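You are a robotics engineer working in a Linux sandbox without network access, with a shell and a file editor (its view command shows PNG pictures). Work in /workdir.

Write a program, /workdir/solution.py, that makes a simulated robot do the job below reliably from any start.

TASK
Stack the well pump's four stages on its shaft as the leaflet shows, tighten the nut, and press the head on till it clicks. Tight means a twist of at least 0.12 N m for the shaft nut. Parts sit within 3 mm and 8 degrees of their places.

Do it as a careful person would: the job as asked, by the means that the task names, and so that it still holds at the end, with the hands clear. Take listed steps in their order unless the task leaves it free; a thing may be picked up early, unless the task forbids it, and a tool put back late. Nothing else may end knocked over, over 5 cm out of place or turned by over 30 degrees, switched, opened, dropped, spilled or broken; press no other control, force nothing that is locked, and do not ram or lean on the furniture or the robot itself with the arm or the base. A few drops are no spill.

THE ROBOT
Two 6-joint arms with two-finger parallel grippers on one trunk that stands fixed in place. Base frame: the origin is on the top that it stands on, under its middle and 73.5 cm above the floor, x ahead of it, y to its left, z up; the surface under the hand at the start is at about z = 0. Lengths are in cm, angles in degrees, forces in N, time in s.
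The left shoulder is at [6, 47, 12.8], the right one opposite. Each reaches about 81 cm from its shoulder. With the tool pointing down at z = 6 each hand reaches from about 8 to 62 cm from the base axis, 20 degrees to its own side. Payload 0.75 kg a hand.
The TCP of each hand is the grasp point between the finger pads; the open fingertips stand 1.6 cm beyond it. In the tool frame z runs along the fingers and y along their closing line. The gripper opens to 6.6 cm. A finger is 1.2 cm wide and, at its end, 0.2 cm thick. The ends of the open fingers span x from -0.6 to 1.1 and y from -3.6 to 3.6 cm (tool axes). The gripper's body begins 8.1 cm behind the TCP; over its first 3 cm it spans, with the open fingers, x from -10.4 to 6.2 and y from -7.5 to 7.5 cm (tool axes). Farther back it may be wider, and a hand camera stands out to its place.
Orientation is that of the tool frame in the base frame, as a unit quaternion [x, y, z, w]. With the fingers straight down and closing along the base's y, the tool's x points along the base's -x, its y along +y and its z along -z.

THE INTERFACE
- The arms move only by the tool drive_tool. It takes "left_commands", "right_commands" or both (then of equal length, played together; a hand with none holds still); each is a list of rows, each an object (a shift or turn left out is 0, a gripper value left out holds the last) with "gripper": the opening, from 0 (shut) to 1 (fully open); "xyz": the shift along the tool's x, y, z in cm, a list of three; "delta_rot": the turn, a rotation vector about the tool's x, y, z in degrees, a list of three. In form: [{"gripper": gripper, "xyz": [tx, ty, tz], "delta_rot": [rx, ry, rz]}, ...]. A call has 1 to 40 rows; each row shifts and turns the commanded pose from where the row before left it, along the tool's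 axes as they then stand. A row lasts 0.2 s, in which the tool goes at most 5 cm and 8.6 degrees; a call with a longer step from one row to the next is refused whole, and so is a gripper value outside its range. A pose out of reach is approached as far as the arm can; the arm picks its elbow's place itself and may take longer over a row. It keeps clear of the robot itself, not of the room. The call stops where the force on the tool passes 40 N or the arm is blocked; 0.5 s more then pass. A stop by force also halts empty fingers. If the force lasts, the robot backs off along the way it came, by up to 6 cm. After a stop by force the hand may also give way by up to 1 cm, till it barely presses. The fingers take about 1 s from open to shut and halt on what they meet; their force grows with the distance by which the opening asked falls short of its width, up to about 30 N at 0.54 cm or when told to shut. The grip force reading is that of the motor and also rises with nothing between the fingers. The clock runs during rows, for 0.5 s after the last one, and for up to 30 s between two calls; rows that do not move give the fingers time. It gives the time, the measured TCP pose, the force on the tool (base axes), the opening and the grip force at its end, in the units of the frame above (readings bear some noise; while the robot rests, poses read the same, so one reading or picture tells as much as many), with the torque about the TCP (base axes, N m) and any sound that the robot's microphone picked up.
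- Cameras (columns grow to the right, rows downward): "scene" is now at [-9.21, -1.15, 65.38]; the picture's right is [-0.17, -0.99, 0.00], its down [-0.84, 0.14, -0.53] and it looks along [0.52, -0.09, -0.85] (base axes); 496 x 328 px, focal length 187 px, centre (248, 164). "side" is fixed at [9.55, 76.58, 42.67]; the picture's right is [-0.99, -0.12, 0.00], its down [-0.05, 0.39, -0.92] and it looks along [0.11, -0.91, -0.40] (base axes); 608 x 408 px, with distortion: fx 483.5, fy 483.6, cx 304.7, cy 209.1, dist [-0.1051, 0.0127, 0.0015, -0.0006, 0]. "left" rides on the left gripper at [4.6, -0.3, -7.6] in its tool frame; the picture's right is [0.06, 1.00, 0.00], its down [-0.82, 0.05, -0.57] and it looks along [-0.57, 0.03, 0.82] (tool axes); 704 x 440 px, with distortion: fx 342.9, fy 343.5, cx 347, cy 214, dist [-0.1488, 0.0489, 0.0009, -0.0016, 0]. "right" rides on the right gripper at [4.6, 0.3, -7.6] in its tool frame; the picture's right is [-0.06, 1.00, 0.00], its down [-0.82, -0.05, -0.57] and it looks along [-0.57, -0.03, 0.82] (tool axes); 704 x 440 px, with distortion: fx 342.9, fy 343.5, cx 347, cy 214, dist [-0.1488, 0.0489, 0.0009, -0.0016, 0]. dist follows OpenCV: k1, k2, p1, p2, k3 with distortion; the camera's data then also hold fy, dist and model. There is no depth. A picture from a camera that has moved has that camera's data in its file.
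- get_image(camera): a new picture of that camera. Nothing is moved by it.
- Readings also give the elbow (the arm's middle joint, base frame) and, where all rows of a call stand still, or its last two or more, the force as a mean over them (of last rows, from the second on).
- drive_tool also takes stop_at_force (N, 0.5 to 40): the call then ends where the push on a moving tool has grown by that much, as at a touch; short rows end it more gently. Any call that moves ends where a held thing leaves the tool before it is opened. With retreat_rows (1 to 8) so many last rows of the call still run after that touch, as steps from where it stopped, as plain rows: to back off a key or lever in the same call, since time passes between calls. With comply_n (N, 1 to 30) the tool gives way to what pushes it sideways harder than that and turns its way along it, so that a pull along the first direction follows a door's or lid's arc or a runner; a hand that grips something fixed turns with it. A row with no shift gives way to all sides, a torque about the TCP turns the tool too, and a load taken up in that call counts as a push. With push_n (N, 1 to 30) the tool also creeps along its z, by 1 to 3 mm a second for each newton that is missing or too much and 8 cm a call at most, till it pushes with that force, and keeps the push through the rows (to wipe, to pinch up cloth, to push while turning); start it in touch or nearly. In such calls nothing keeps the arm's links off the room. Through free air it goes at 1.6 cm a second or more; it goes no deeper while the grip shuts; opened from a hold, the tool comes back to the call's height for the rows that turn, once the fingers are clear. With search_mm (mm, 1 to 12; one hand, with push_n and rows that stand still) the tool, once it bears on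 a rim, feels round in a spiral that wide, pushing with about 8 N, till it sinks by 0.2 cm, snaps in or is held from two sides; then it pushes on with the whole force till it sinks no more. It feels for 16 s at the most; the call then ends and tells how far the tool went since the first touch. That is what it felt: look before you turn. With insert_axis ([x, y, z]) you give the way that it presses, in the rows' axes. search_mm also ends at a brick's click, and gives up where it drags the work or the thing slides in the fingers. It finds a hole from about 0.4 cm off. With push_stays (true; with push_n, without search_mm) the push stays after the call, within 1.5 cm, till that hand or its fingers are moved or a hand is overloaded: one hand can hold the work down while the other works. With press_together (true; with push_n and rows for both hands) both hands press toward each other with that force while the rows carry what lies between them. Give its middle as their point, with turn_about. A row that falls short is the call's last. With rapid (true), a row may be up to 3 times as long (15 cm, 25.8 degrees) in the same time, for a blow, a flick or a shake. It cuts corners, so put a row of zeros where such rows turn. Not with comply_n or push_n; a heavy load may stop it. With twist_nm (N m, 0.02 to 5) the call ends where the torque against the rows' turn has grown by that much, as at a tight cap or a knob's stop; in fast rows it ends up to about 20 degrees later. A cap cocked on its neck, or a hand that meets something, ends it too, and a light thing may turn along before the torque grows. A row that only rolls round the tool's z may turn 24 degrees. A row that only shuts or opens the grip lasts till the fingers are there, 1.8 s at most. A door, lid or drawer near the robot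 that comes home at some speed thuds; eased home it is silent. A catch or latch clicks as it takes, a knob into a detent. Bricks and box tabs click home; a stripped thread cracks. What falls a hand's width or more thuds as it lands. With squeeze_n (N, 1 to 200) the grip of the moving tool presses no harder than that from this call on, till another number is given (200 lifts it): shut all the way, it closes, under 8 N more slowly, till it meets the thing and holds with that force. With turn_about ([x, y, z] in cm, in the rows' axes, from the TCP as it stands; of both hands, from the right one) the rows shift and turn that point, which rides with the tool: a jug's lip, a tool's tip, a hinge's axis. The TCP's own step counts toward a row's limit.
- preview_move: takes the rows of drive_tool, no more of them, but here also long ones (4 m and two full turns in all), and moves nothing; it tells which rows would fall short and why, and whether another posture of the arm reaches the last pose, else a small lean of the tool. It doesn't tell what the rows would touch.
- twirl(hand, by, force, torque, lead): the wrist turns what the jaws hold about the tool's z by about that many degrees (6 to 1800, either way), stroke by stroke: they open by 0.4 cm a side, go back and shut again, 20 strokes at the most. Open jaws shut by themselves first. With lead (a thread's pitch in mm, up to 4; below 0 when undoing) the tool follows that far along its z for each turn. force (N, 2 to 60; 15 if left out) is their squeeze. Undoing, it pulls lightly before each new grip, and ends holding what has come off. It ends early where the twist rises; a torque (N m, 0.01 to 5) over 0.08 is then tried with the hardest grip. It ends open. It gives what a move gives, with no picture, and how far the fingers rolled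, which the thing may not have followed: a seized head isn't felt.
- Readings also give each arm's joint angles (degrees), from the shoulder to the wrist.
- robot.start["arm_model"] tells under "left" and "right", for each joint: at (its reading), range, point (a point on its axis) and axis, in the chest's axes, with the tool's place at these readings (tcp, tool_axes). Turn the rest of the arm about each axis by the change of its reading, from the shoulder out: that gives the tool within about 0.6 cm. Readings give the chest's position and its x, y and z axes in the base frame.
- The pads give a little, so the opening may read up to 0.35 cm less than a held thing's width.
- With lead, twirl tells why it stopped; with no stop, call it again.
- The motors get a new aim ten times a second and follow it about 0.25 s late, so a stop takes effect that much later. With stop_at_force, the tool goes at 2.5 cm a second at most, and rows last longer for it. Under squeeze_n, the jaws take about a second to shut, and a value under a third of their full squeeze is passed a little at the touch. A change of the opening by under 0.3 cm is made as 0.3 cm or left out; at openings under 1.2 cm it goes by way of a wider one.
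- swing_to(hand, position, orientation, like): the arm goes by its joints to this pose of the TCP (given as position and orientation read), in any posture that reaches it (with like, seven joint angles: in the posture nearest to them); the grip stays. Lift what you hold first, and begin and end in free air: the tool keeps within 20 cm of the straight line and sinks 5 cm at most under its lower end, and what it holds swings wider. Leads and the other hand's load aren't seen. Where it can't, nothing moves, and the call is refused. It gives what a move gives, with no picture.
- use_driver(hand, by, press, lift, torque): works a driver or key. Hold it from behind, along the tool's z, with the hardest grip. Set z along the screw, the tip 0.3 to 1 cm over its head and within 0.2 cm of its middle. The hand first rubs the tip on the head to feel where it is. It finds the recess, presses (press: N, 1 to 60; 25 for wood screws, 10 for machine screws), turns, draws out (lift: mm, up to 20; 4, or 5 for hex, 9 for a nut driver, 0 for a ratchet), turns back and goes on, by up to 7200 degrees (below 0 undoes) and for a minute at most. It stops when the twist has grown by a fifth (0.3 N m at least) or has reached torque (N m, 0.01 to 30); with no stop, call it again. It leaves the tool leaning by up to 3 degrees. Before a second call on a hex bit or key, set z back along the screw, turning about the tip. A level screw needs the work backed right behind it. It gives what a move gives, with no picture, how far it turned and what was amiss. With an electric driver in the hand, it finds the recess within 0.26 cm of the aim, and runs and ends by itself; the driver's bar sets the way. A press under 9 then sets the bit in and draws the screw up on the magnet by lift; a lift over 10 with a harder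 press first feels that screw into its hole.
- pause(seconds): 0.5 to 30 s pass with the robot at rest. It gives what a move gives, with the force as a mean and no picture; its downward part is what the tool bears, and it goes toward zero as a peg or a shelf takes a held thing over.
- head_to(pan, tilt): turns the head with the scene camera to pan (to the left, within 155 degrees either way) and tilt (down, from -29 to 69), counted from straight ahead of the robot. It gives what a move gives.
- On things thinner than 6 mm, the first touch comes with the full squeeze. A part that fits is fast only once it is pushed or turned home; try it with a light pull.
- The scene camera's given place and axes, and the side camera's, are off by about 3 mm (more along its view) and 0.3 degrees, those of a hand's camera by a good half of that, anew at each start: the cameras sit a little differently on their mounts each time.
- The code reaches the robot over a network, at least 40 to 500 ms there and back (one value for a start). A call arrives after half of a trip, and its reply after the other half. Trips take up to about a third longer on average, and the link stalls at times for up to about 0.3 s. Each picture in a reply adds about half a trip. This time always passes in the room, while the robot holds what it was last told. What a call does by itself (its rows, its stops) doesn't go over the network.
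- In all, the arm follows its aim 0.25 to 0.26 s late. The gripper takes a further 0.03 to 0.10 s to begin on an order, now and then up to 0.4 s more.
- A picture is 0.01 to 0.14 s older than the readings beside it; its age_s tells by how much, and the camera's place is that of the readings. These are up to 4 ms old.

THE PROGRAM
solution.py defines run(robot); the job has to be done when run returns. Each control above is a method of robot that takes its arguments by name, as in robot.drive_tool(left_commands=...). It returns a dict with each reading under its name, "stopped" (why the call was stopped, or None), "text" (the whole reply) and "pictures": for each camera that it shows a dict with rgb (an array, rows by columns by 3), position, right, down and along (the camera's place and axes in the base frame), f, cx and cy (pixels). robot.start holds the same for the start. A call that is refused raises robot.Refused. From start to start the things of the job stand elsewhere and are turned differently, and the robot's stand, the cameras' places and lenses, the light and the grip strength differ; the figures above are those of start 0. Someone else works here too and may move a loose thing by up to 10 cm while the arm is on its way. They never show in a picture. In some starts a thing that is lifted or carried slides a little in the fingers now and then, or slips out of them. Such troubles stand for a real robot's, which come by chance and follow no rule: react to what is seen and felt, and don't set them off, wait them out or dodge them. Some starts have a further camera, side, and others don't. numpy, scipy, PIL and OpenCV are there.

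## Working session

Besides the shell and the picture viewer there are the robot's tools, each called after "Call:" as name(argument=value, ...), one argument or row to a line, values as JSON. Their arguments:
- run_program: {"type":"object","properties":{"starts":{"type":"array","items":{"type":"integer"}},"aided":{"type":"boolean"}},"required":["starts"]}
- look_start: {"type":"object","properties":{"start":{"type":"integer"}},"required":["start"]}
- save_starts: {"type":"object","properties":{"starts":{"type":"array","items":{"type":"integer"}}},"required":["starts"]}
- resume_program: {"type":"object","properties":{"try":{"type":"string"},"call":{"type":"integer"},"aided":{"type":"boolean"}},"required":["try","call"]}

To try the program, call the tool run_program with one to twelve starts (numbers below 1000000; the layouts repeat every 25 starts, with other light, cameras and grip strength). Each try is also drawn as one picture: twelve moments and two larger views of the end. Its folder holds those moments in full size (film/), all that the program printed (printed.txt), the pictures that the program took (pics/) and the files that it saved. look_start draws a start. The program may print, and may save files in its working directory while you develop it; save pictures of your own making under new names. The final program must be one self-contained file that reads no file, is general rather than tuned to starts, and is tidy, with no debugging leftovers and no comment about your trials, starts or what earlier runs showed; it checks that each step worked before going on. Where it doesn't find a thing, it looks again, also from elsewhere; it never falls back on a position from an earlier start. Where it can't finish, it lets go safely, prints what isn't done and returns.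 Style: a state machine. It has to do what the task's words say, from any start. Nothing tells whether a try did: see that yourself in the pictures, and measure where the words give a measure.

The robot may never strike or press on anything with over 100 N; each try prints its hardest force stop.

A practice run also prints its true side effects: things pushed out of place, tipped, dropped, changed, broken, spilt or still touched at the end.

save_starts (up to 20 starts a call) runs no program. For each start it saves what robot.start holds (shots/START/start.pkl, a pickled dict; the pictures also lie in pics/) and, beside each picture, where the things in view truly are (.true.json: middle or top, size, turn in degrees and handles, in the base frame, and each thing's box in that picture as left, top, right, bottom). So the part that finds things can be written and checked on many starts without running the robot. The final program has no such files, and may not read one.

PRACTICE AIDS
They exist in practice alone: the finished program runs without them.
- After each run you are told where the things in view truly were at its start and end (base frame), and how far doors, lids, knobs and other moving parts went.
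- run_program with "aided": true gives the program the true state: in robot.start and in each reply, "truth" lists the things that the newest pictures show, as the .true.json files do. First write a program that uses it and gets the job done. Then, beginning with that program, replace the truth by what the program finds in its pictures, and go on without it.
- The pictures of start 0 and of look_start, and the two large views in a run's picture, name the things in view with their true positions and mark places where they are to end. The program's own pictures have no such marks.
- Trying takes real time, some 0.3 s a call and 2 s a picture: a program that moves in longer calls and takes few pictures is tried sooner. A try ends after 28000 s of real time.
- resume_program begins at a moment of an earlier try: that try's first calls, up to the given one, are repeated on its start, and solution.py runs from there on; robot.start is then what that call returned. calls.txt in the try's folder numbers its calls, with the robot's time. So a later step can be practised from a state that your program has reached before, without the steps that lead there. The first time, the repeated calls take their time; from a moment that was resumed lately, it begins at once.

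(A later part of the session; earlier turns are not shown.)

```bash
cd /workdir; cat src/50_parts.py
```

```text
# ---------------------------------------------------------------- the parts

NA,NF,NB=12,10,18
@dataclass(frozen=True)
class Kind:
    """A kind of part.  Its frame has the origin at the middle of its foot and z along its bore."""
    name: str
    radius: float
    height: float
    wall: float                 # height of its outer wall
    grip: float                 # height of the fingertips on it
    width: float                # between the fingers
    rings: tuple                # round edges seen from above: (radius, height)
    colour: tuple
    hexagon: float = 0.0        # width across the flats of the hexagon on its top
    keyed: bool = False         # its hexagon has to line up with the shaft's
    slant: int = 0              # degrees by which it is tipped as it is set on the shaft

    @property
    def large(self):
        return self.radius > 2

    @property
    def rolls(self):
        return self.height > self.radius and not self.large

    @property
    def gripped_by_flats(self):
        return self.width < 2 * self.radius

    def outline(self, eye):
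        """Its edges as seen from `eye`, both in its own frame."""
        if not self.large and eye[2] < self.height / 2:
            return self.outline(self.upended(eye)) * vec(1, -1, -1) + self.height * UP
        rings, distance = self.rings, np.linalg.norm(eye)
        if self is SPACER:          # from afar the two edges of a thin ring are seen farther apart
            rings = [(0.71 + side * max(0.08, 0.0035 * distance), self.height) for side in (1, -1)]
        elif self is WASHER and distance >= 12:
            rings = [(0.89, self.height), (0.44, self.height)]
        edges = [arc(radius, z, int(14 + 12 * radius)) for radius, z in rings]
        if self.hexagon:
            edges.append(hexagon(self.hexagon, self.height, int(4 + self.hexagon)))
        edges = np.concatenate(edges)
        crown = max([self.hexagon / 2] + [radius for radius, z in rings if z == self.height])
        edges = edges[~behind_cylinder(edges[:, 0], eye, crown, 0, self.height - 0.02)
                      | (np.hypot(*edges[:, 0, :2].T) < crown)]
        off_axis = np.hypot(*eye[:2])
        if self is NUT and off_axis > abs(eye[2]):
            corners = [rot_z(k * 60 * DEG) @ vec(self.radius, 0, 0) for k in range(7)]
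            for a, b in zip(corners, corners[1:]):
                if unit(a + b) @ eye > self.radius:
                    edges = np.concatenate([edges, line(a, b, 4)] + [line(c, c + self.wall * UP, 5) for c in (a, b)])
        elif self is WASHER and off_axis > 0.4 * abs(eye[2]) and distance < 12:
            (rim, _), (hole, _) = rings
            edges = np.r_[edges, arc(rim, 0, 14, heading_of(eye), 2.6), arc(hole, 0, 8, heading_of(-eye), 2.0)]
        elif off_axis > self.radius + 0.3 * abs(eye[2]) and self not in (NUT, WASHER):
            span = 2 * np.arccos(self.radius / off_axis)
            edges = np.r_[edges, arc(self.radius, 0, int(8 + 6 * self.radius), heading_of(eye), span)]
            if self is not IMPELLER:
                edges = np.r_[edges, flanks(self.radius, 0.1, self.wall - 0.1, eye, 6)]
        return edges

    def lying_outline(self, eye):
        """Its edges where it lies on its side, with the wall lit and the end in shade."""
        if eye[2] < self.height / 2:
            return self.lying_outline(self.upended(eye)) * vec(1, -1, -1) + self.height * UP
        off_axis, (bore, _) = np.hypot(*eye[:2]), self.rings[-1]
        if self is NUT or off_axis < self.radius + 0.3 * eye[2]:
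            return self.outline(eye)
        span = 2 * np.arccos(self.radius / off_axis)
        edges = [arc(self.radius, z, NA, heading_of(eye), span) for z in (0, self.height)]
        edges.append(flanks(self.radius, 0.1, self.height - 0.1, eye, NF))
        edges.append(arc(bore, self.height, int(NB * min(1, 2.5 * eye[2] / off_axis)) + 1))
        return np.concatenate(edges)

    @property
    def upended(self):
        return Pose(self.height * UP, rot_x(np.pi))

    def cloud(self, margin=0.0):
        return cylinder(self.radius + margin, 0, self.height)


# Colours as ranges of saturation, redness and brightness, all in logarithms of the channels.
CREAM = (0.0, -0.1, -0.55), (0.45, 0.06, 1.0)
GREY = (-0.2, -0.04, -2.5), (0.48, 0.1, 0.3)
STEEL = (-0.2, -0.04, -2.5), (0.7, 0.1, 0.3)        # it mirrors the wood
BRONZE = (0.7, 0.0, -2.5), (2.0, 0.22, 0.3)
BRASS = (0.75, -0.6, -2.5), (2.5, -0.02, 0.3)

IMPELLER = Kind("impeller", 2.5, 1.2, 0.9, 0.15, 5.0, ((2.5, 0.9), (1.5, 0.9), (1.0, 1.2)), CREAM, 1.03, keyed=True)
SPACER = Kind("spacer", 0.8, 1.2, 1.2, 0.5, 1.6, ((0.79, 1.2), (0.63, 1.2)), STEEL)
DIFFUSER = Kind("diffuser", 3.0, 2.8, 2.4, 1.1, 6.0, ((3.0, 2.4), (2.7, 2.8), (0.86, 2.8)), GREY)
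BUSH = Kind("bush", 0.9, 1.6, 1.6, 0.6, 1.8, ((0.89, 1.6), (0.63, 1.6)), BRONZE)
SPIDER = Kind("spider", 3.0, 2.6, 2.05, 0.9, 6.0,
              ((2.97, 2.05), (2.68, 2.6), (2.3, 2.6), (1.44, 2.03), (1.2, 2.03), (0.94, 2.03)), GREY)
WASHER = Kind("washer", 0.9, 0.175, 0.175, -0.25, 1.8, ((0.85, 0.175), (0.45, 0.175)), GREY, slant=11)
NUT = Kind("nut", 0.87, 1.6, 1.6, 0.7, 1.5, ((0.45, 1.6),), BRASS, 1.44)
HEAD = Kind("head", 3.0, 4.1, 2.17, 3.0, 3.6, ((3.0, 2.17), (2.75, 2.53), (1.3, 4.1)), BRASS, 3.62, keyed=True)
KINDS = IMPELLER, SPACER, DIFFUSER, BUSH, SPIDER, WASHER, NUT, HEAD

# The leaflet's order, with the height at which each part's foot comes to sit.
STACK = [(kind, seat + 2.4 * stage) for stage in range(4)
         for kind, seat in ((IMPELLER, 5.7), (SPACER, 6.9), (DIFFUSER, 5.2))]
STACK += [(BUSH, 15.25), (SPIDER, 14.75), (WASHER, 16.8), (NUT, 17.0), (HEAD, 16.75)]
# Where those come to rest first that have to be turned or pressed from there.
LANDING = {NUT: 17.7, HEAD: 17.35}


@dataclass(eq=False)
class Part:
    kind: Kind
    pose: Pose
    score: float = 0.0          # how well the last picture bore it out, 0 to 1
    examined: bool = False      # it has been seen from close by

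    @property
    def middle(self):
        return self.pose(self.kind.height / 2 * UP)

    @property
    def lean(self):
        return np.arccos(min(abs(self.pose.axis[2]), 1))

    @property
    def lying(self):
        return self.lean > 60 * DEG

    def outline(self, view):
        eye = self.pose.inverse(view.pose.p)
        return self.kind.lying_outline(eye) if self.lying else self.kind.outline(eye)

    def edges(self, view):
        return self.pose(self.outline(view))

    def hides(self, points, view):
        kind, local = self.kind, self.pose.inverse
        return behind_cylinder(local(points), local(view.pose.p), kind.radius + 0.1, -0.1, kind.height)

    def overlaps(self, other):
        return dist(self.middle[:2], other.middle[:2]) < 0.8 * (self.kind.radius + other.kind.radius)

    def off_colour(self, view):
        """By how much its colour in a picture is wrong for its kind."""
        spots = np.concatenate([arc(share * self.kind.radius, 0, 24)[:, 0] for share in (0.3, 0.5, 0.7, 0.9)])
        pixels = view.project(self.middle + spots)
        red, green, blue = np.log(view.sample(view.light, pixels) + 0.04).T
        free_of_glare = np.sum(view.sample(view.rgb, pixels).min(1) < 225)
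        vivid = np.argsort(red - blue)[-max(2 * free_of_glare // 3, 12):]
        colour = vec((red - blue)[vivid].mean(), (red - 1.5 * green + 0.5 * blue)[vivid].mean(), np.percentile(green, 75))
        return min(np.abs(colour - np.clip(colour, *self.kind.colour)) @ vec(0.8, 2.0, 0.5), 0.4)

    def slide(self, view, reach):
        """Shifts it to where its outline matches the picture best."""
        shifts = level_shifts(reach, 0.16)
        blur = round(np.clip((0.13 if self.kind.large else 0.1) * view.focal[0] / dist(view.pose.p, self.middle), 1, 3))
        scores = view.match(view.pose.inverse(self.edges(view)) + (shifts @ view.pose.R)[:, None, None], blur)
        self.pose, self.score = self.pose.shifted(shifts[np.argmax(scores)]), scores.max()

    def best_of(self, view, poses, blur):
        """Takes on the pose whose outline matches the picture best."""
        edges = self.outline(view)
        scores = view.match(np.array([(view.pose.inverse * pose)(edges) for pose in poses]), blur)
        self.pose = poses[np.argmax(scores)]

    def refine(self, view, expected, frame, spread):
        """Fits the pose; it is expected within `spread` of `expected`, along and about a frame's axes."""
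        edges, local = self.outline(view), frame.inverse * expected

        def placed(x):
            return frame * Pose(x[:3], rot(x[3:])) * local
        start = frame.inverse * self.pose * local.inverse
        fit = view.fit(lambda x: (view.pose.inverse * placed(x))(edges), np.r_[start.p, rot_vector(start.R)], spread)
        self.pose = placed(fit.x)
        sharp = view.match(view.pose.inverse(self.pose(edges))[None], 1.0)[0]
        self.score = (fit.support * min(fit.seen / len(edges) / 0.6, 1) + sharp) / 2

    def find_spin(self, view):
        if self.kind.hexagon:
            self.best_of(view, [self.pose * Pose(np.zeros(3), rot_z(a * DEG)) for a in range(-30, 30, 4)], 1.0)

    def locate(self, view):
        """Measures a resting part whose place is nearly known."""
        if not self.lying:
            self.find_spin(view)
        lean = (4 if self.kind.large else 0.5) * DEG
        self.refine(view, self.pose, Pose(self.middle), (0.5, 0.5, 0.1, lean, lean, 10 * DEG))
        self.score -= self.off_colour(view) + 0.06 * self.lying

    def locate_held(self, view, tool):
        """Measures a part between the fingers, where it may have slid and swung."""
        last, across = self.pose, tool.R[:, 1]
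        frame = Pose(tool(PAD), np.c_[unit(np.cross(across, last.axis)), across,
                                      unit(last.axis - across * (across @ last.axis))])
        moves = [Pose(vec(x, 0, z), rot_y(a * DEG)) for x in np.linspace(-0.6, 0.6, 13)
                 for z in np.linspace(-0.6, 0.4, 6) for a in (-5, 0, 5)]
        spread = 0.2, 0.05, 0.12, 1.5 * DEG, 4 * DEG, (10 if self.kind.hexagon else 0.1) * DEG
        fits = []
        for swing in (0, 14, -14, 28, -28):
            self.pose = expected = frame * Pose(np.zeros(3), rot_y(swing * DEG)) * frame.inverse * last
            self.best_of(view, [frame * move * frame.inverse * expected for move in moves], 2.0)
            self.find_spin(view)
            self.refine(view, expected, frame, spread)
            fits.append((self.score - 0.003 * abs(swing), self.score, self.pose))
            if fits[0][0] > 0.5:
                break
        _, self.score, self.pose = max(fits, key=lambda fit: fit[0])
```

```bash
cd /workdir; cat src/60_room.py src/70_search.py; cat src/20_view.py
```

```text
# ---------------------------------------------------------------- room to move

FAR = 5.0                       # things farther off than this are of no concern
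# The gripper's body in the tool frame: rail, two cameras and neck.
HAND_BOXES = [((-3.3, -7.5, -11.3), (3.0, 7.5, -7.9)), ((3.0, -0.9, -9.5), (6.2, 0.9, -7.3)),
              ((-11.5, -2.6, -14.8), (-5.7, 2.6, -10.0)), ((-5.7, -3.0, -22.0), (2.5, 3.0, -11.3))]
# Sections of a finger: z, x from and to, y from and to, margin to keep.
FINGER_SECTIONS = np.array([[1.6, -0.14, 0.76, 0, 0.27, 0.0], [-2.0, -1.45, 1.6, 0.36, 1.75, 0.2],
                            [-5.5, -2.8, 2.8, 0.7, 2.9, 0.4], [-7.9, -2.8, 2.8, 0.9, 3.2, 0.5]])


@lru_cache(maxsize=None)
def hand_cloud(opening):
    """Points on the hand in the tool frame, each with the margin that it is to keep."""
    points = []
    for low, high in HAND_BOXES:
        grid = np.stack(np.meshgrid(*[np.linspace(a, b, int((b - a) / 1.3) + 2) for a, b in zip(low, high)]), -1)
        skin = grid[np.any(np.isclose(grid, low) | np.isclose(grid, high), -1)]
        points += [(*p, 0.7) for p in skin]
    for z in 1.6 - 9.5 * np.linspace(0, 1, 13) ** 1.5:
        _, x0, x1, y0, y1, margin = [np.interp(-z, -FINGER_SECTIONS[:, 0], c) for c in FINGER_SECTIONS.T]
        points += [(x, side * (y + opening / 2), z, margin)
                   for x in np.linspace(x0, x1, 3) for y in (y0, y1) for side in (-1, 1)]
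    return np.array(points)


def room_at_base(arm, tool):
    """How far the open hand stays from the arm's base, as the robot reckons when it guards itself."""
    cloud = hand_cloud(JAW)
    x, y, z = (tool(cloud[:, :3]) - arm.shoulder * vec(1, 1, 0)).T
    return np.min(np.maximum(np.hypot(x, y) - 11.3, z - 8) - cloud[:, 3])


class Room:
    """What the arms have to keep clear of: the fixtures, the pump, the robot and the loose parts."""

    def __init__(self, pump, arms, parts):
        posts = [(np.zeros(3), 6.5, 70)] + [(arm.shoulder, r, h) for arm in arms for r, h in ((11, 8), (8, 19))]
        for part in parts:
            cloud = part.pose(part.kind.cloud())
            posts.append((part.middle, np.hypot(*(cloud - part.middle)[:, :2].T).max(), cloud[:, 2].max()))
        self.pump, self.blocks = pump, np.r_[pump.floors, pump.uprights, [pump.post(*post) for post in posts]]

    def gaps(self, points):
        """Distance of each point from the nearest thing; negative inside it."""
        p, blocks = self.pump.tray.inverse(points), self.blocks
        blocks = blocks[np.all(np.abs(blocks[:, :2] - p[:, :2].mean(0))
                               < blocks[:, 2:4] + blocks[:, 4:5] + np.ptp(p[:, :2], axis=0) + FAR, 1)
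                        & (blocks[:, 5] > p[:, 2].min() - FAR)]
        side, above = beside(p, blocks), p[:, 2:] - blocks[:, 5]
        gaps = np.hypot(np.maximum(side, 0), np.maximum(above, 0)) + np.minimum(np.maximum(side, above), 0)
        return np.min([gaps.min(1, initial=FAR), self.pump.before_leaflet(points), p[:, 2]], 0)

    def clearances(self, arm, q, opening, load=None):
        """Room left round the fingertips with their load, and round the rest of the arm."""
        cloud, tool = hand_cloud(round(opening, 1)), arm.tool_at(q)
        gaps, tips = self.gaps(tool(cloud[:, :3])) - cloud[:, 3], cloud[:, 2] > -1
        elbow, wrist, as_read = arm.chain(q)
        forearm = self.gaps(np.linspace(wrist, elbow, 12)[:7]).min() - 3.0
        body = min(gaps[~tips].min(), forearm, room_at_base(arm, as_read))
        if load is not None:
            return min(gaps[tips].min(), self.gaps(tool(load)).min()), body
        return gaps[tips].min(), body

    def route(self, arm, goal, opening, load=None):
        """Joint waypoints from where the arm is to `goal` that keep clear of everything."""
        def clearance(q):
            return min(self.clearances(arm, q, opening, load))

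        def shortfall(path):
            """By how much a way passes things closer than is comfortable."""
            worst = 0.0
            for a, b in zip(path, path[1:]):
                for q in np.linspace(a, b, int(travel_time(a, b) / (2.2 * DEG)) + 2)[1:]:
                    here, gap = arm.tool_at(q).p, clearance(q)
                    wanted = min([1.8] + [room - 0.15 + 0.2 * dist(here, end) for end, room in ends])
                    worst = max(worst, wanted - gap if gap > min(wanted, 0.2) - 0.2 else np.inf)
                    if worst >= best[0]:
                        return worst
            return worst

        def travel_time(a, b):
            return np.abs((a - b) * vec(1, 1, 1, 0.5, 0.5, 0.3)).max()
        start = arm.joints
        ends = [(arm.tool_at(q).p, clearance(q)) for q in (start, goal)]
        paths = [[start] + [arm.raised(q, h) for q, h in ((start, first), (goal, second)) if h > arm.tool_at(q).p[2] + 1]
                 + [goal] for first in (0, 11, 17, 24, 28) for second in (0, 11, 17, 24, 28)]
        best = np.inf, None
        for path in sorted(paths, key=lambda path: sum(map(travel_time, path, path[1:]))):
            lack = shortfall(path)
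            if lack < best[0]:
                best = lack, path[1:]
            if lack < 0.1:
                break
        if best[1] is None:
            raise Trouble(f"no clear way for the {arm.side} arm")
        return best[1]


# ---------------------------------------------------------------- grasps

LOOK_BACK = 5.0                 # how far the hand stands back from a grasp to look at the part
BITE = 0.35                     # how far slanting fingers reach past a part's axis
HOVER = SHAFT_TOP + 2.5         # height of a part's foot while it is lined up with the shaft


@dataclass
class Grasp:
    arm: Arm
    held: Pose                  # the part in the tool frame
    upended: bool               # a lying part is taken with its foot as its top
    spin: float                 # how the part is turned on the shaft
    opening: float

    def tool_on(self, part):
        return (part.pose * part.kind.upended if self.upended else part.pose) * self.held.inverse


def stood_back(tool, by=LOOK_BACK):
    return tool.shifted(-by * tool.axis)


def flat_on_floor(pump, part):
    """Whether a part is so thin and lies so low that the fingertips have to touch the floor beside it."""
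    return part.kind.grip < 0 and pump.floor_at(part.middle, 0.6) <= TRAY_TOP


def posture_cost(room, arm, poses, opening):
    """How awkward some tool poses are; infinite if one is out of reach or touches anything."""
    postures = [arm.solve(pose, spare=0.5) for pose in poses]
    if any(q is None for q in postures):
        return np.inf
    cost = 0.0
    for q in postures:
        tips, body = room.clearances(arm, q, opening)
        if tips < -0.3 or body < 0:
            return np.inf
        stretch = dist(arm.chain(q)[1], arm.shoulder)
        cost = max(cost, 0.3 * q[3] ** 2 + 0.15 * q[5] ** 2 + (max(stretch - 54, 0) / 5) ** 2
                   + 8 * max(25 * DEG - q[4], 0) + 12 * max(0.3 - tips, 0) + 1.5 * max(1 - body, 0))
    return cost


def plan_grasp(room, pump, arms, part, seat, near=None, failed=()):
    """The least awkward way to take a part and set it on the shaft.

    It favours the tool pose `near` and shuns the `failed` ones.
    """
    kind = part.kind
    opening = min(kind.width + 1.1, JAW)

    def tool_in_part(spin, tilt, grip):
        axes = hand_axes(spin * DEG, tilt * DEG)
        return Pose(grip * UP - axes @ PAD + BITE * axes[:, 2] * vec(1, 1, 0), axes)

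    @lru_cache(maxsize=None)
    def placing_cost(arm, heading, tilt, grip):
        tool = tool_in_part(heading, tilt + kind.slant, grip)
        tools = [Pose(pump.at(z), pump.pose.R) * tool for z in (seat + 1.0, HOVER)]
        return posture_cost(room, arm, tools + [stood_back(tools[0], 4)], opening)

    if part.lying:
        level = heading_of(part.pose.R[2, :2]) / DEG
        ways = [(3 + abs(tilt - 45) / 20 + abs(roll) / 10, upended, (-level if upended else level) + side + roll,
                 sign * tilt, kind.height / 2)
                for upended in (False, True) for side in (0, 180) for roll in (0, -8, 8, -16, 16, -24, 24)
                for sign in (-1, 1) for tilt in (37, 45, 52, 59, 66)]
    else:
        grip = 0.0 if flat_on_floor(pump, part) else kind.grip
        ways = [(((tilt - 16) / 22) ** 2 + 7 * higher, False, spin, tilt, grip + higher)
                for spin in range(0, 360, 60 if kind.gripped_by_flats else 15)
                for tilt in (-40, -20, 0, 10, 16, 22, 28, 32, 36, 40, 44, 48, 52)
                for higher in ((0, 0.3) if kind.rolls else (0,))]
    options = []
    for cost, upended, spin, tilt, grip in ways:
        grasp = Grasp(None, tool_in_part(spin, tilt, grip).inverse, upended, 0.0, opening)
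        tool = grasp.tool_on(part)
        cost += 1.5 * turn_between(tool, near) if near else 0
        cost += sum(4 * max(1 - turn_between(tool, other) / (40 * DEG), 0) for other in failed)
        options += [(cost, arm, grasp, tool, spin, tilt, grip) for arm in arms if arm.solve(tool) is not None]
    best = np.inf, None
    for cost, arm, grasp, tool, spin, tilt, grip in sorted(options, key=lambda option: option[0]):
        if cost >= best[0]:
            break
        headings = range(spin % 60, 360, 60) if kind.keyed else range(0, 360, 15)
        placing, heading = min((placing_cost(arm, heading, tilt, grip), heading) for heading in headings)
        if cost + placing < best[0]:
            cost += placing + posture_cost(room, arm, [tool, stood_back(tool), tool.shifted(3 * UP)], opening)
            sight = np.linspace(stood_back(tool)(arm.camera_mount().p), part.middle + kind.height / 2 * UP, 20)
            cost += 4 * max(1 - room.gaps(sight[:-4]).min(), 0)
            wide, shut = [room.clearances(arm, arm.solve(tool), width)[0] for width in (opening, kind.width)]
            cost += 30 * max(min(wide, 0.2) - shut, 0)      # the fingers would close on what the part lies on
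            if cost < best[0]:
                best = cost, replace(grasp, arm=arm, spin=(heading - spin) * DEG)
    return best


# ---------------------------------------------------------------- finding parts

CELL, SEARCH_LEVEL = 0.1, 3.0   # grid and height of the top view in which parts are sought
NEAR_EDGE = 5.0                 # nothing is sought nearer to the robot than this
WORTH_A_LOOK = 0.33             # least score of something that may be a part
CONVINCING = 0.36               # least score of a part that is seen from close by


def ring_kernel(inner, outer):
    """Weights that sum up, round a ring, how well the edges run along it."""
    x, y = np.meshgrid(*2 * [CELL * np.arange(-int(outer / CELL), int(outer / CELL) + 1)], indexing="ij")
    ring = (inner <= np.hypot(x, y)) & (np.hypot(x, y) <= outer)
    return ring * np.exp(2j * np.arctan2(y, x)) / ring.sum()


def round_things(view, middle, reach, large):
    """Pixels at which something round of the given size lies within `reach` of a point."""
    x, y = np.meshgrid(*2 * [np.arange(-reach - 3, reach + 3, CELL)], indexing="ij")
    local = view.pose.inverse(np.stack([x + middle[0], y + middle[1], np.full_like(x, SEARCH_LEVEL)], -1))
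    pixels = view.pixels(local.astype(np.float32))
    shown = view.shows(pixels) & (np.linalg.norm(local, axis=-1) < np.minimum(2 * local[..., 2], 45))
    top = cv2.GaussianBlur(np.log(view.sample(view.light, pixels) + 0.04), (0, 0), 1.0)
    slope = cv2.Scharr(top, -1, 0, 1) + 1j * cv2.Scharr(top, -1, 1, 0)
    grain, contrast = shown * (slope ** 2).sum(2), shown * (np.abs(slope) ** 2).sum(2)
    edges, *one_way = [cv2.GaussianBlur(np.float32(share / (contrast + 4)), (0, 0), 0.6 / CELL)
                       for share in (contrast, grain.real, grain.imag)]
    crossing = edges - np.hypot(*one_way)       # nil along a straight edge
    rim, apart, least = ((2.35, 3.05), 41, 0.08) if large else ((0.5, 1.0), 17, 0.26)
    roundness = sum(cv2.filter2D(np.float32(half(grain / (contrast + 1))), -1, half(ring_kernel(*rim)))
                    for half in (np.real, np.imag))
    peaks = (roundness > 0.24) & (roundness == cv2.dilate(roundness, np.ones((apart, apart))))
    return pixels[peaks & shown & (crossing > least) & (np.hypot(x, y) < reach)]


def spots_above_floor(view, pump, pixel, height):
    """The points that a pixel may show, given their height above the table or whatever else is under them."""
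    spots = {floor: view.ground(pixel, floor + height)[0] for floor in {0.0, *pump.floors[:, 5]}}
    return [spot for floor, spot in spots.items()
            if floor in {pump.floor_at(spot + shift, 0.1) for shift in level_shifts(1.0, 0.5)}]


def may_rest(pump, part):
    """Whether a part stands clear of the leaflet, and leans or else rests on what is under it."""
    kind, middle = part.kind, part.middle
    bottom = middle[2] - (kind.width if part.lying else kind.height) / 2
    level = pump.floor_at(middle, 0.4) - 0.35 < bottom < pump.floor_at(middle, 0.6) + 0.35
    return pump.before_leaflet(middle) > 0.4 and (level or (kind.large and part.lean > 5 * DEG))


def resting_poses(kind, view, pump, pixel):
    """The ways in which a part that shows at a pixel may rest there."""
    poses = [Pose(spot - kind.wall * UP) for spot in spots_above_floor(view, pump, pixel, kind.wall)]
    spot = view.ground(pixel, TRAY_TOP / 2 + kind.wall)[0]
    inside = pump.on_tray(spot)
    if kind.large and -4.2 < inside < 0.8:
        inward = unit(vec(*[pump.on_tray(spot + 0.1 * e) - inside for e in np.eye(3)]))
        lean = np.arctan2(TRAY_TOP, kind.radius + np.clip(-inside - 0.6, 0, kind.radius))
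        R = rot(lean * np.cross(inward, UP))
        top = view.ground(pixel, kind.radius * np.sin(lean) + kind.wall * np.cos(lean))[0]
        poses.append(Pose(top - kind.wall * R[:, 2], R))
    for middle in spots_above_floor(view, pump, pixel, kind.width / 2) if kind.rolls else []:
        for R in (rot_z(a * DEG) @ rot_y(np.pi / 2) @ rot_z(np.pi / 2) for a in range(0, 180, 15)):
            poses.append(Pose(middle - kind.height / 2 * R[:, 2], R))
    return poses


def plausibility(part):
    """Its score, less an allowance for the washer, whose plain outline fits the top of any small part."""
    return part.score - 0.17 * (part.kind is WASHER)


def doubtful(pump, part):
    """Whether a part needs a closer look.  By the tray's edge a small one may stand on either level."""
    by_edge = not part.kind.large and abs(pump.on_tray(part.middle)) < 2.5
    return not part.examined and (part.lying or by_edge or plausibility(part) < 0.52)


def identify(view, pump, pixel, kinds):
    """The part that best explains what a picture shows at a pixel, or None."""
    guesses = []
    for kind in kinds:
        options = [Part(kind, pose) for pose in resting_poses(kind, view, pump, pixel)]
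        for part in options:
            part.slide(view, 1.0 if kind.large else 1.3)
        options = sorted((part for part in options if may_rest(pump, part)), key=lambda part: -part.score)
        for lying in (False, True):
            guesses += [part for part in options if part.lying == lying][:2]
    for part in guesses:
        part.score -= part.off_colour(view)
    guesses = sorted(guesses, key=plausibility)[-6:]
    for part in guesses:
        part.locate(view)
    return max((part for part in guesses if may_rest(pump, part)), key=plausibility, default=None)


def distinct(parts):
    """Of parts that overlap, keeps the examined before the rest, the large before the small, then the most plausible."""
    kept = []
    for part in sorted(parts, key=lambda part: (part.examined, part.kind.large, plausibility(part)), reverse=True):
        if not any(part.overlaps(other) for other in kept):
            kept.append(part)
    return kept


def mask_fixtures(view, pump):
    """Leaves out the fixed things that could pass for parts, and what the tray hides."""
    view.screen = pump.behind_tray
    for x, y, length, _, rounding, height in pump.uprights:
        view.mask(pump.tray(np.concatenate([cylinder(rounding + 0.25, TRAY_TOP, height + 0.1, (x + end, y))
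                                            for end in (-length, length)])))
    for frame, size, z in ((pump.tray, TRAY, TRAY_TOP), (pump.pose, PLATE, PLATE_TOP)):
        for corner in CORNERS:
            view.mask(frame(cylinder(0.8, z - 1, z, corner * size)))
    for side in (-1, 1):
        view.mask(pump.leaflet(cylinder(0.9, 0, 1, (0.6, side * (LEAFLET_HALF_WIDTH - 0.5)))))


def find_parts(view, pump, room, middle, reach, suspect=None):
    """What may be loose parts within `reach` of a point; `room` holds only what is fixed."""
    mask_fixtures(view, pump)
    parts = []
    for large in (True, False):
        for part in parts:
            view.mask(part.pose(part.kind.cloud(0.3)))
        pixels = list(round_things(view, middle, reach, large))
        if suspect and suspect.kind.large == large:
            suspect.slide(view, 1.0)
            suspect.locate(view)
            parts.append(suspect)
            pixels.append(view.project(suspect.middle + 0.3 * suspect.kind.height * UP))
        for pixel in pixels:
            spot = view.ground(pixel, SEARCH_LEVEL)[0]
            if spot[0] > NEAR_EDGE and room.gaps(np.linspace(spot, view.pose.p, 40)).min() > -0.3:
                parts.append(identify(view, pump, pixel, [kind for kind in KINDS if kind.large == large]))
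        parts = [part for part in parts if part and part.score > WORTH_A_LOOK and may_rest(pump, part)
                 and room.gaps(part.middle[None])[0] > -0.1]
    return distinct(parts)


def find_on_shaft(view, pump, kind, seat):
    """A part that sits on the shaft at its seat or has stuck above it, or None."""
    if seat + kind.height < HEX_TOP:
        view.mask(pump.pose(cylinder(0.62, seat + kind.height + 0.3, HEX_TOP)))
    if kind is WASHER:
        view.mask(pump.pose(cylinder(0.4, seat + 0.6, SHAFT_TOP)))
    for low, high, least in ((seat - 0.3, seat + 1.0, 0.35), (seat + 1.0, SHAFT_TOP + 0.3, 0.5)):
        part = Part(kind, Pose(pump.at(low), pump.pose.R))
        part.best_of(view, [Pose(pump.at(z), pump.pose.R @ rot_z(spin * DEG)) for z in np.arange(low, high, 0.1)
                            for spin in range(0, 60 if kind.hexagon else 1, 6)], 1.5)
        part.refine(view, part.pose, Pose(part.pose.p), (0.08, 0.08, 0.2, 2 * DEG, 2 * DEG, 5 * DEG))
        part.score -= part.off_colour(view) * (3 if kind is WASHER else 1)    # the bush has the washer's outline
        if part.score > least:
            return part
    return None


# ---------------------------------------------------------------- pictures

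@dataclass
class Fit:
    x: np.ndarray
    information: np.ndarray
    support: float          # share of the visible outline that lies on an edge
    seen: int               # number of outline points in view


class View:
    """A picture with its lens and its camera's pose; measures outlines against its edges."""

    def __init__(self, picture, pose=None, tint=1.0):
        self.rgb = np.asarray(picture["rgb"])
        self.focal = vec(picture["f"], picture.get("fy", picture["f"]))
        self.centre = vec(picture["cx"], picture["cy"])
        self.lens = np.asarray(picture.get("dist", np.zeros(5)), float)
        axes = np.array([picture["right"], picture["down"], picture["along"]], float).T
        self.pose = pose or Pose(np.array(picture["position"], float), axes)
        self.open = np.zeros(self.rgb.shape[:2], np.float32)
        self.open[3:-3, 3:-3] = 1
        self.light = self.rgb * np.float32(0.65 / tint / np.percentile(self.rgb.max(2), 90))
        self.slopes = {}
        self.screen = None          # if set, it tells which world points something hides from an eye

    def pixels(self, points):
        """Pixels of points given in the camera's frame."""
        depth = np.maximum(points[..., 2], 1e-3)
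        x, y = np.clip(points[..., 0] / depth, -2, 2), np.clip(points[..., 1] / depth, -2, 2)
        k, rr = self.lens, x * x + y * y
        gain = 1 + rr * (k[0] + rr * (k[1] + rr * k[4]))
        return np.stack([x * gain + 2 * k[2] * x * y + k[3] * (rr + 2 * x * x),
                         y * gain + k[2] * (rr + 2 * y * y) + 2 * k[3] * x * y], -1) * self.focal + self.centre

    def project(self, points):
        return self.pixels(self.pose.inverse(points))

    def ground(self, pixels, z):
        """The world points at height z that these pixels show."""
        matrix = np.array([[self.focal[0], 0, self.centre[0]], [0, self.focal[1], self.centre[1]], [0, 0, 1]])
        flat = cv2.undistortPoints(np.reshape(pixels, (-1, 1, 2)).astype(float), matrix, self.lens)[:, 0]
        rays = np.c_[flat, np.ones(len(flat))] @ self.pose.R.T
        return self.pose.p + rays * ((z - self.pose.p[2]) / np.minimum(rays[:, 2:], -1e-3))

    @staticmethod
    def sample(image, pixels):
        shape = pixels.shape[:-1]
        where = pixels.reshape(shape[0], -1, 2).astype(np.float32)
        return cv2.remap(image, where, None, cv2.INTER_LINEAR).reshape(shape + image.shape[2:])

    def shows(self, pixels):
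        return self.sample(self.open, pixels) > 0.99

    def sees(self, points, pixels):
        """Which points, given in the camera's frame and as pixels, are in sight."""
        return self.shows(pixels) & (~self.screen(self.pose(points), self.pose.p) if self.screen else True)

    def mask(self, points):
        """Leaves out what lies within the hull of some world points."""
        local = self.pose.inverse(points)
        if np.any(local[:, 2] > 1):
            cv2.fillConvexPoly(self.open, cv2.convexHull(self.pixels(local[local[:, 2] > 1]).round().astype(np.int32)), 0)

    def slope(self, pixels, blur):
        """Colour gradients along x and y, and the gain that evens out dark and bright places."""
        if blur not in self.slopes:
            soft = cv2.GaussianBlur(self.light, (0, 0), blur)
            self.slopes[blur] = [cv2.Scharr(soft, -1, 1, 0), cv2.Scharr(soft, -1, 0, 1),
                                 np.float32(np.hypot(blur, 1) / 80) / np.sqrt(soft.mean(2) + 0.01)]
        return [self.sample(g, pixels) for g in self.slopes[blur]]

    @staticmethod
    def normals(pixels):
        return unit(pixels[..., 1, :] - pixels[..., 0, :])[..., ::-1] * vec(1, -1)

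    def match(self, outlines, blur=1.5, scale=0.02):
        """How well each of many outlines [m, n, 2, 3] (camera frame) lies along edges, 0 to 1."""
        scores = []
        for first in range(0, len(outlines), 2000):
            points = outlines[first:first + 2000].astype(np.float32)
            pixels = self.pixels(points)
            n, at = self.normals(pixels).astype(np.float32), pixels[..., 0, :]
            gx, gy, gain = self.slope(at, blur)
            across = gain * np.linalg.norm(gx * n[..., :1] + gy * n[..., 1:], axis=-1)
            along = gain * np.linalg.norm(gx * n[..., 1:] - gy * n[..., :1], axis=-1)
            visible = self.sees(points[..., 0, :], at)
            value = np.maximum(across - along, 0) / (across + scale) * visible
            scores.append(value.sum(1) / np.maximum(visible.sum(1), 0.6 * visible.shape[1]))
        return np.concatenate(scores)

    def nearest_edges(self, at, n, reach):
        """Distance along n to the best edge within reach, and that edge's strength."""
        t = np.arange(-reach - 1, reach + 1.01, 0.5)
        gx, gy, gain = self.slope(at[:, None] + t[:, None] * n[:, None], 0.7)
        s = np.linalg.norm(gx * n[:, None, :1] + gy * n[:, None, 1:], axis=-1)
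        peaks = np.zeros_like(s)
        peaks[:, 2:-2] = (gain * s)[:, 2:-2] * (s[:, 2:-2] >= s[:, 1:-3]) * (s[:, 2:-2] > s[:, 3:-1])
        best = np.clip(np.argmax(peaks * np.exp(-(t / reach) ** 2), 1), 2, len(t) - 3)
        rows = np.arange(len(at))
        a, b, c = s[rows, best - 2], s[rows, best], s[rows, best + 2]
        return t[best] + np.clip(0.5 * (a - c) / np.minimum(a - 2 * b + c, -1e-6), -0.5, 0.5), peaks[rows, best]

    def fit(self, outline, x, spread, reaches=(4, 3, 2, 2, 1.5), faint=0.01):
        """Moves outline(x) (camera frame) onto the edges; x is expected within `spread` of zero."""
        x, prior = np.array(x, float), np.diag(np.asarray(spread, float) ** -2)
        for reach in reaches:
            points = outline(x)
            pixels = self.pixels(points)
            at, n = pixels[:, 0], self.normals(pixels)
            visible = self.sees(points[:, 0], at)
            gap, strength = self.nearest_edges(at, n, reach)
            _, J = jacobian(lambda z: (self.pixels(outline(z)[:, 0]) * n).sum(1), x)
            trust = visible * (strength > faint) * strength / (strength + faint) / 0.5 ** 2
            step = np.zeros(len(x))
            for width in (reach / 2, reach / 4, reach / 4):
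                weight = trust / (1 + ((gap - J @ step) / width) ** 2) ** 1.5
                information = J.T @ (J * weight[:, None])
                step = np.linalg.solve(information + prior, J.T @ (weight * gap) - prior @ x)
            x += step
        hits = (trust > 0) & (np.abs(gap - J @ step) < 0.7)
        return Fit(x, information, hits.sum() / max(visible.sum(), 1), int(visible.sum()))
```

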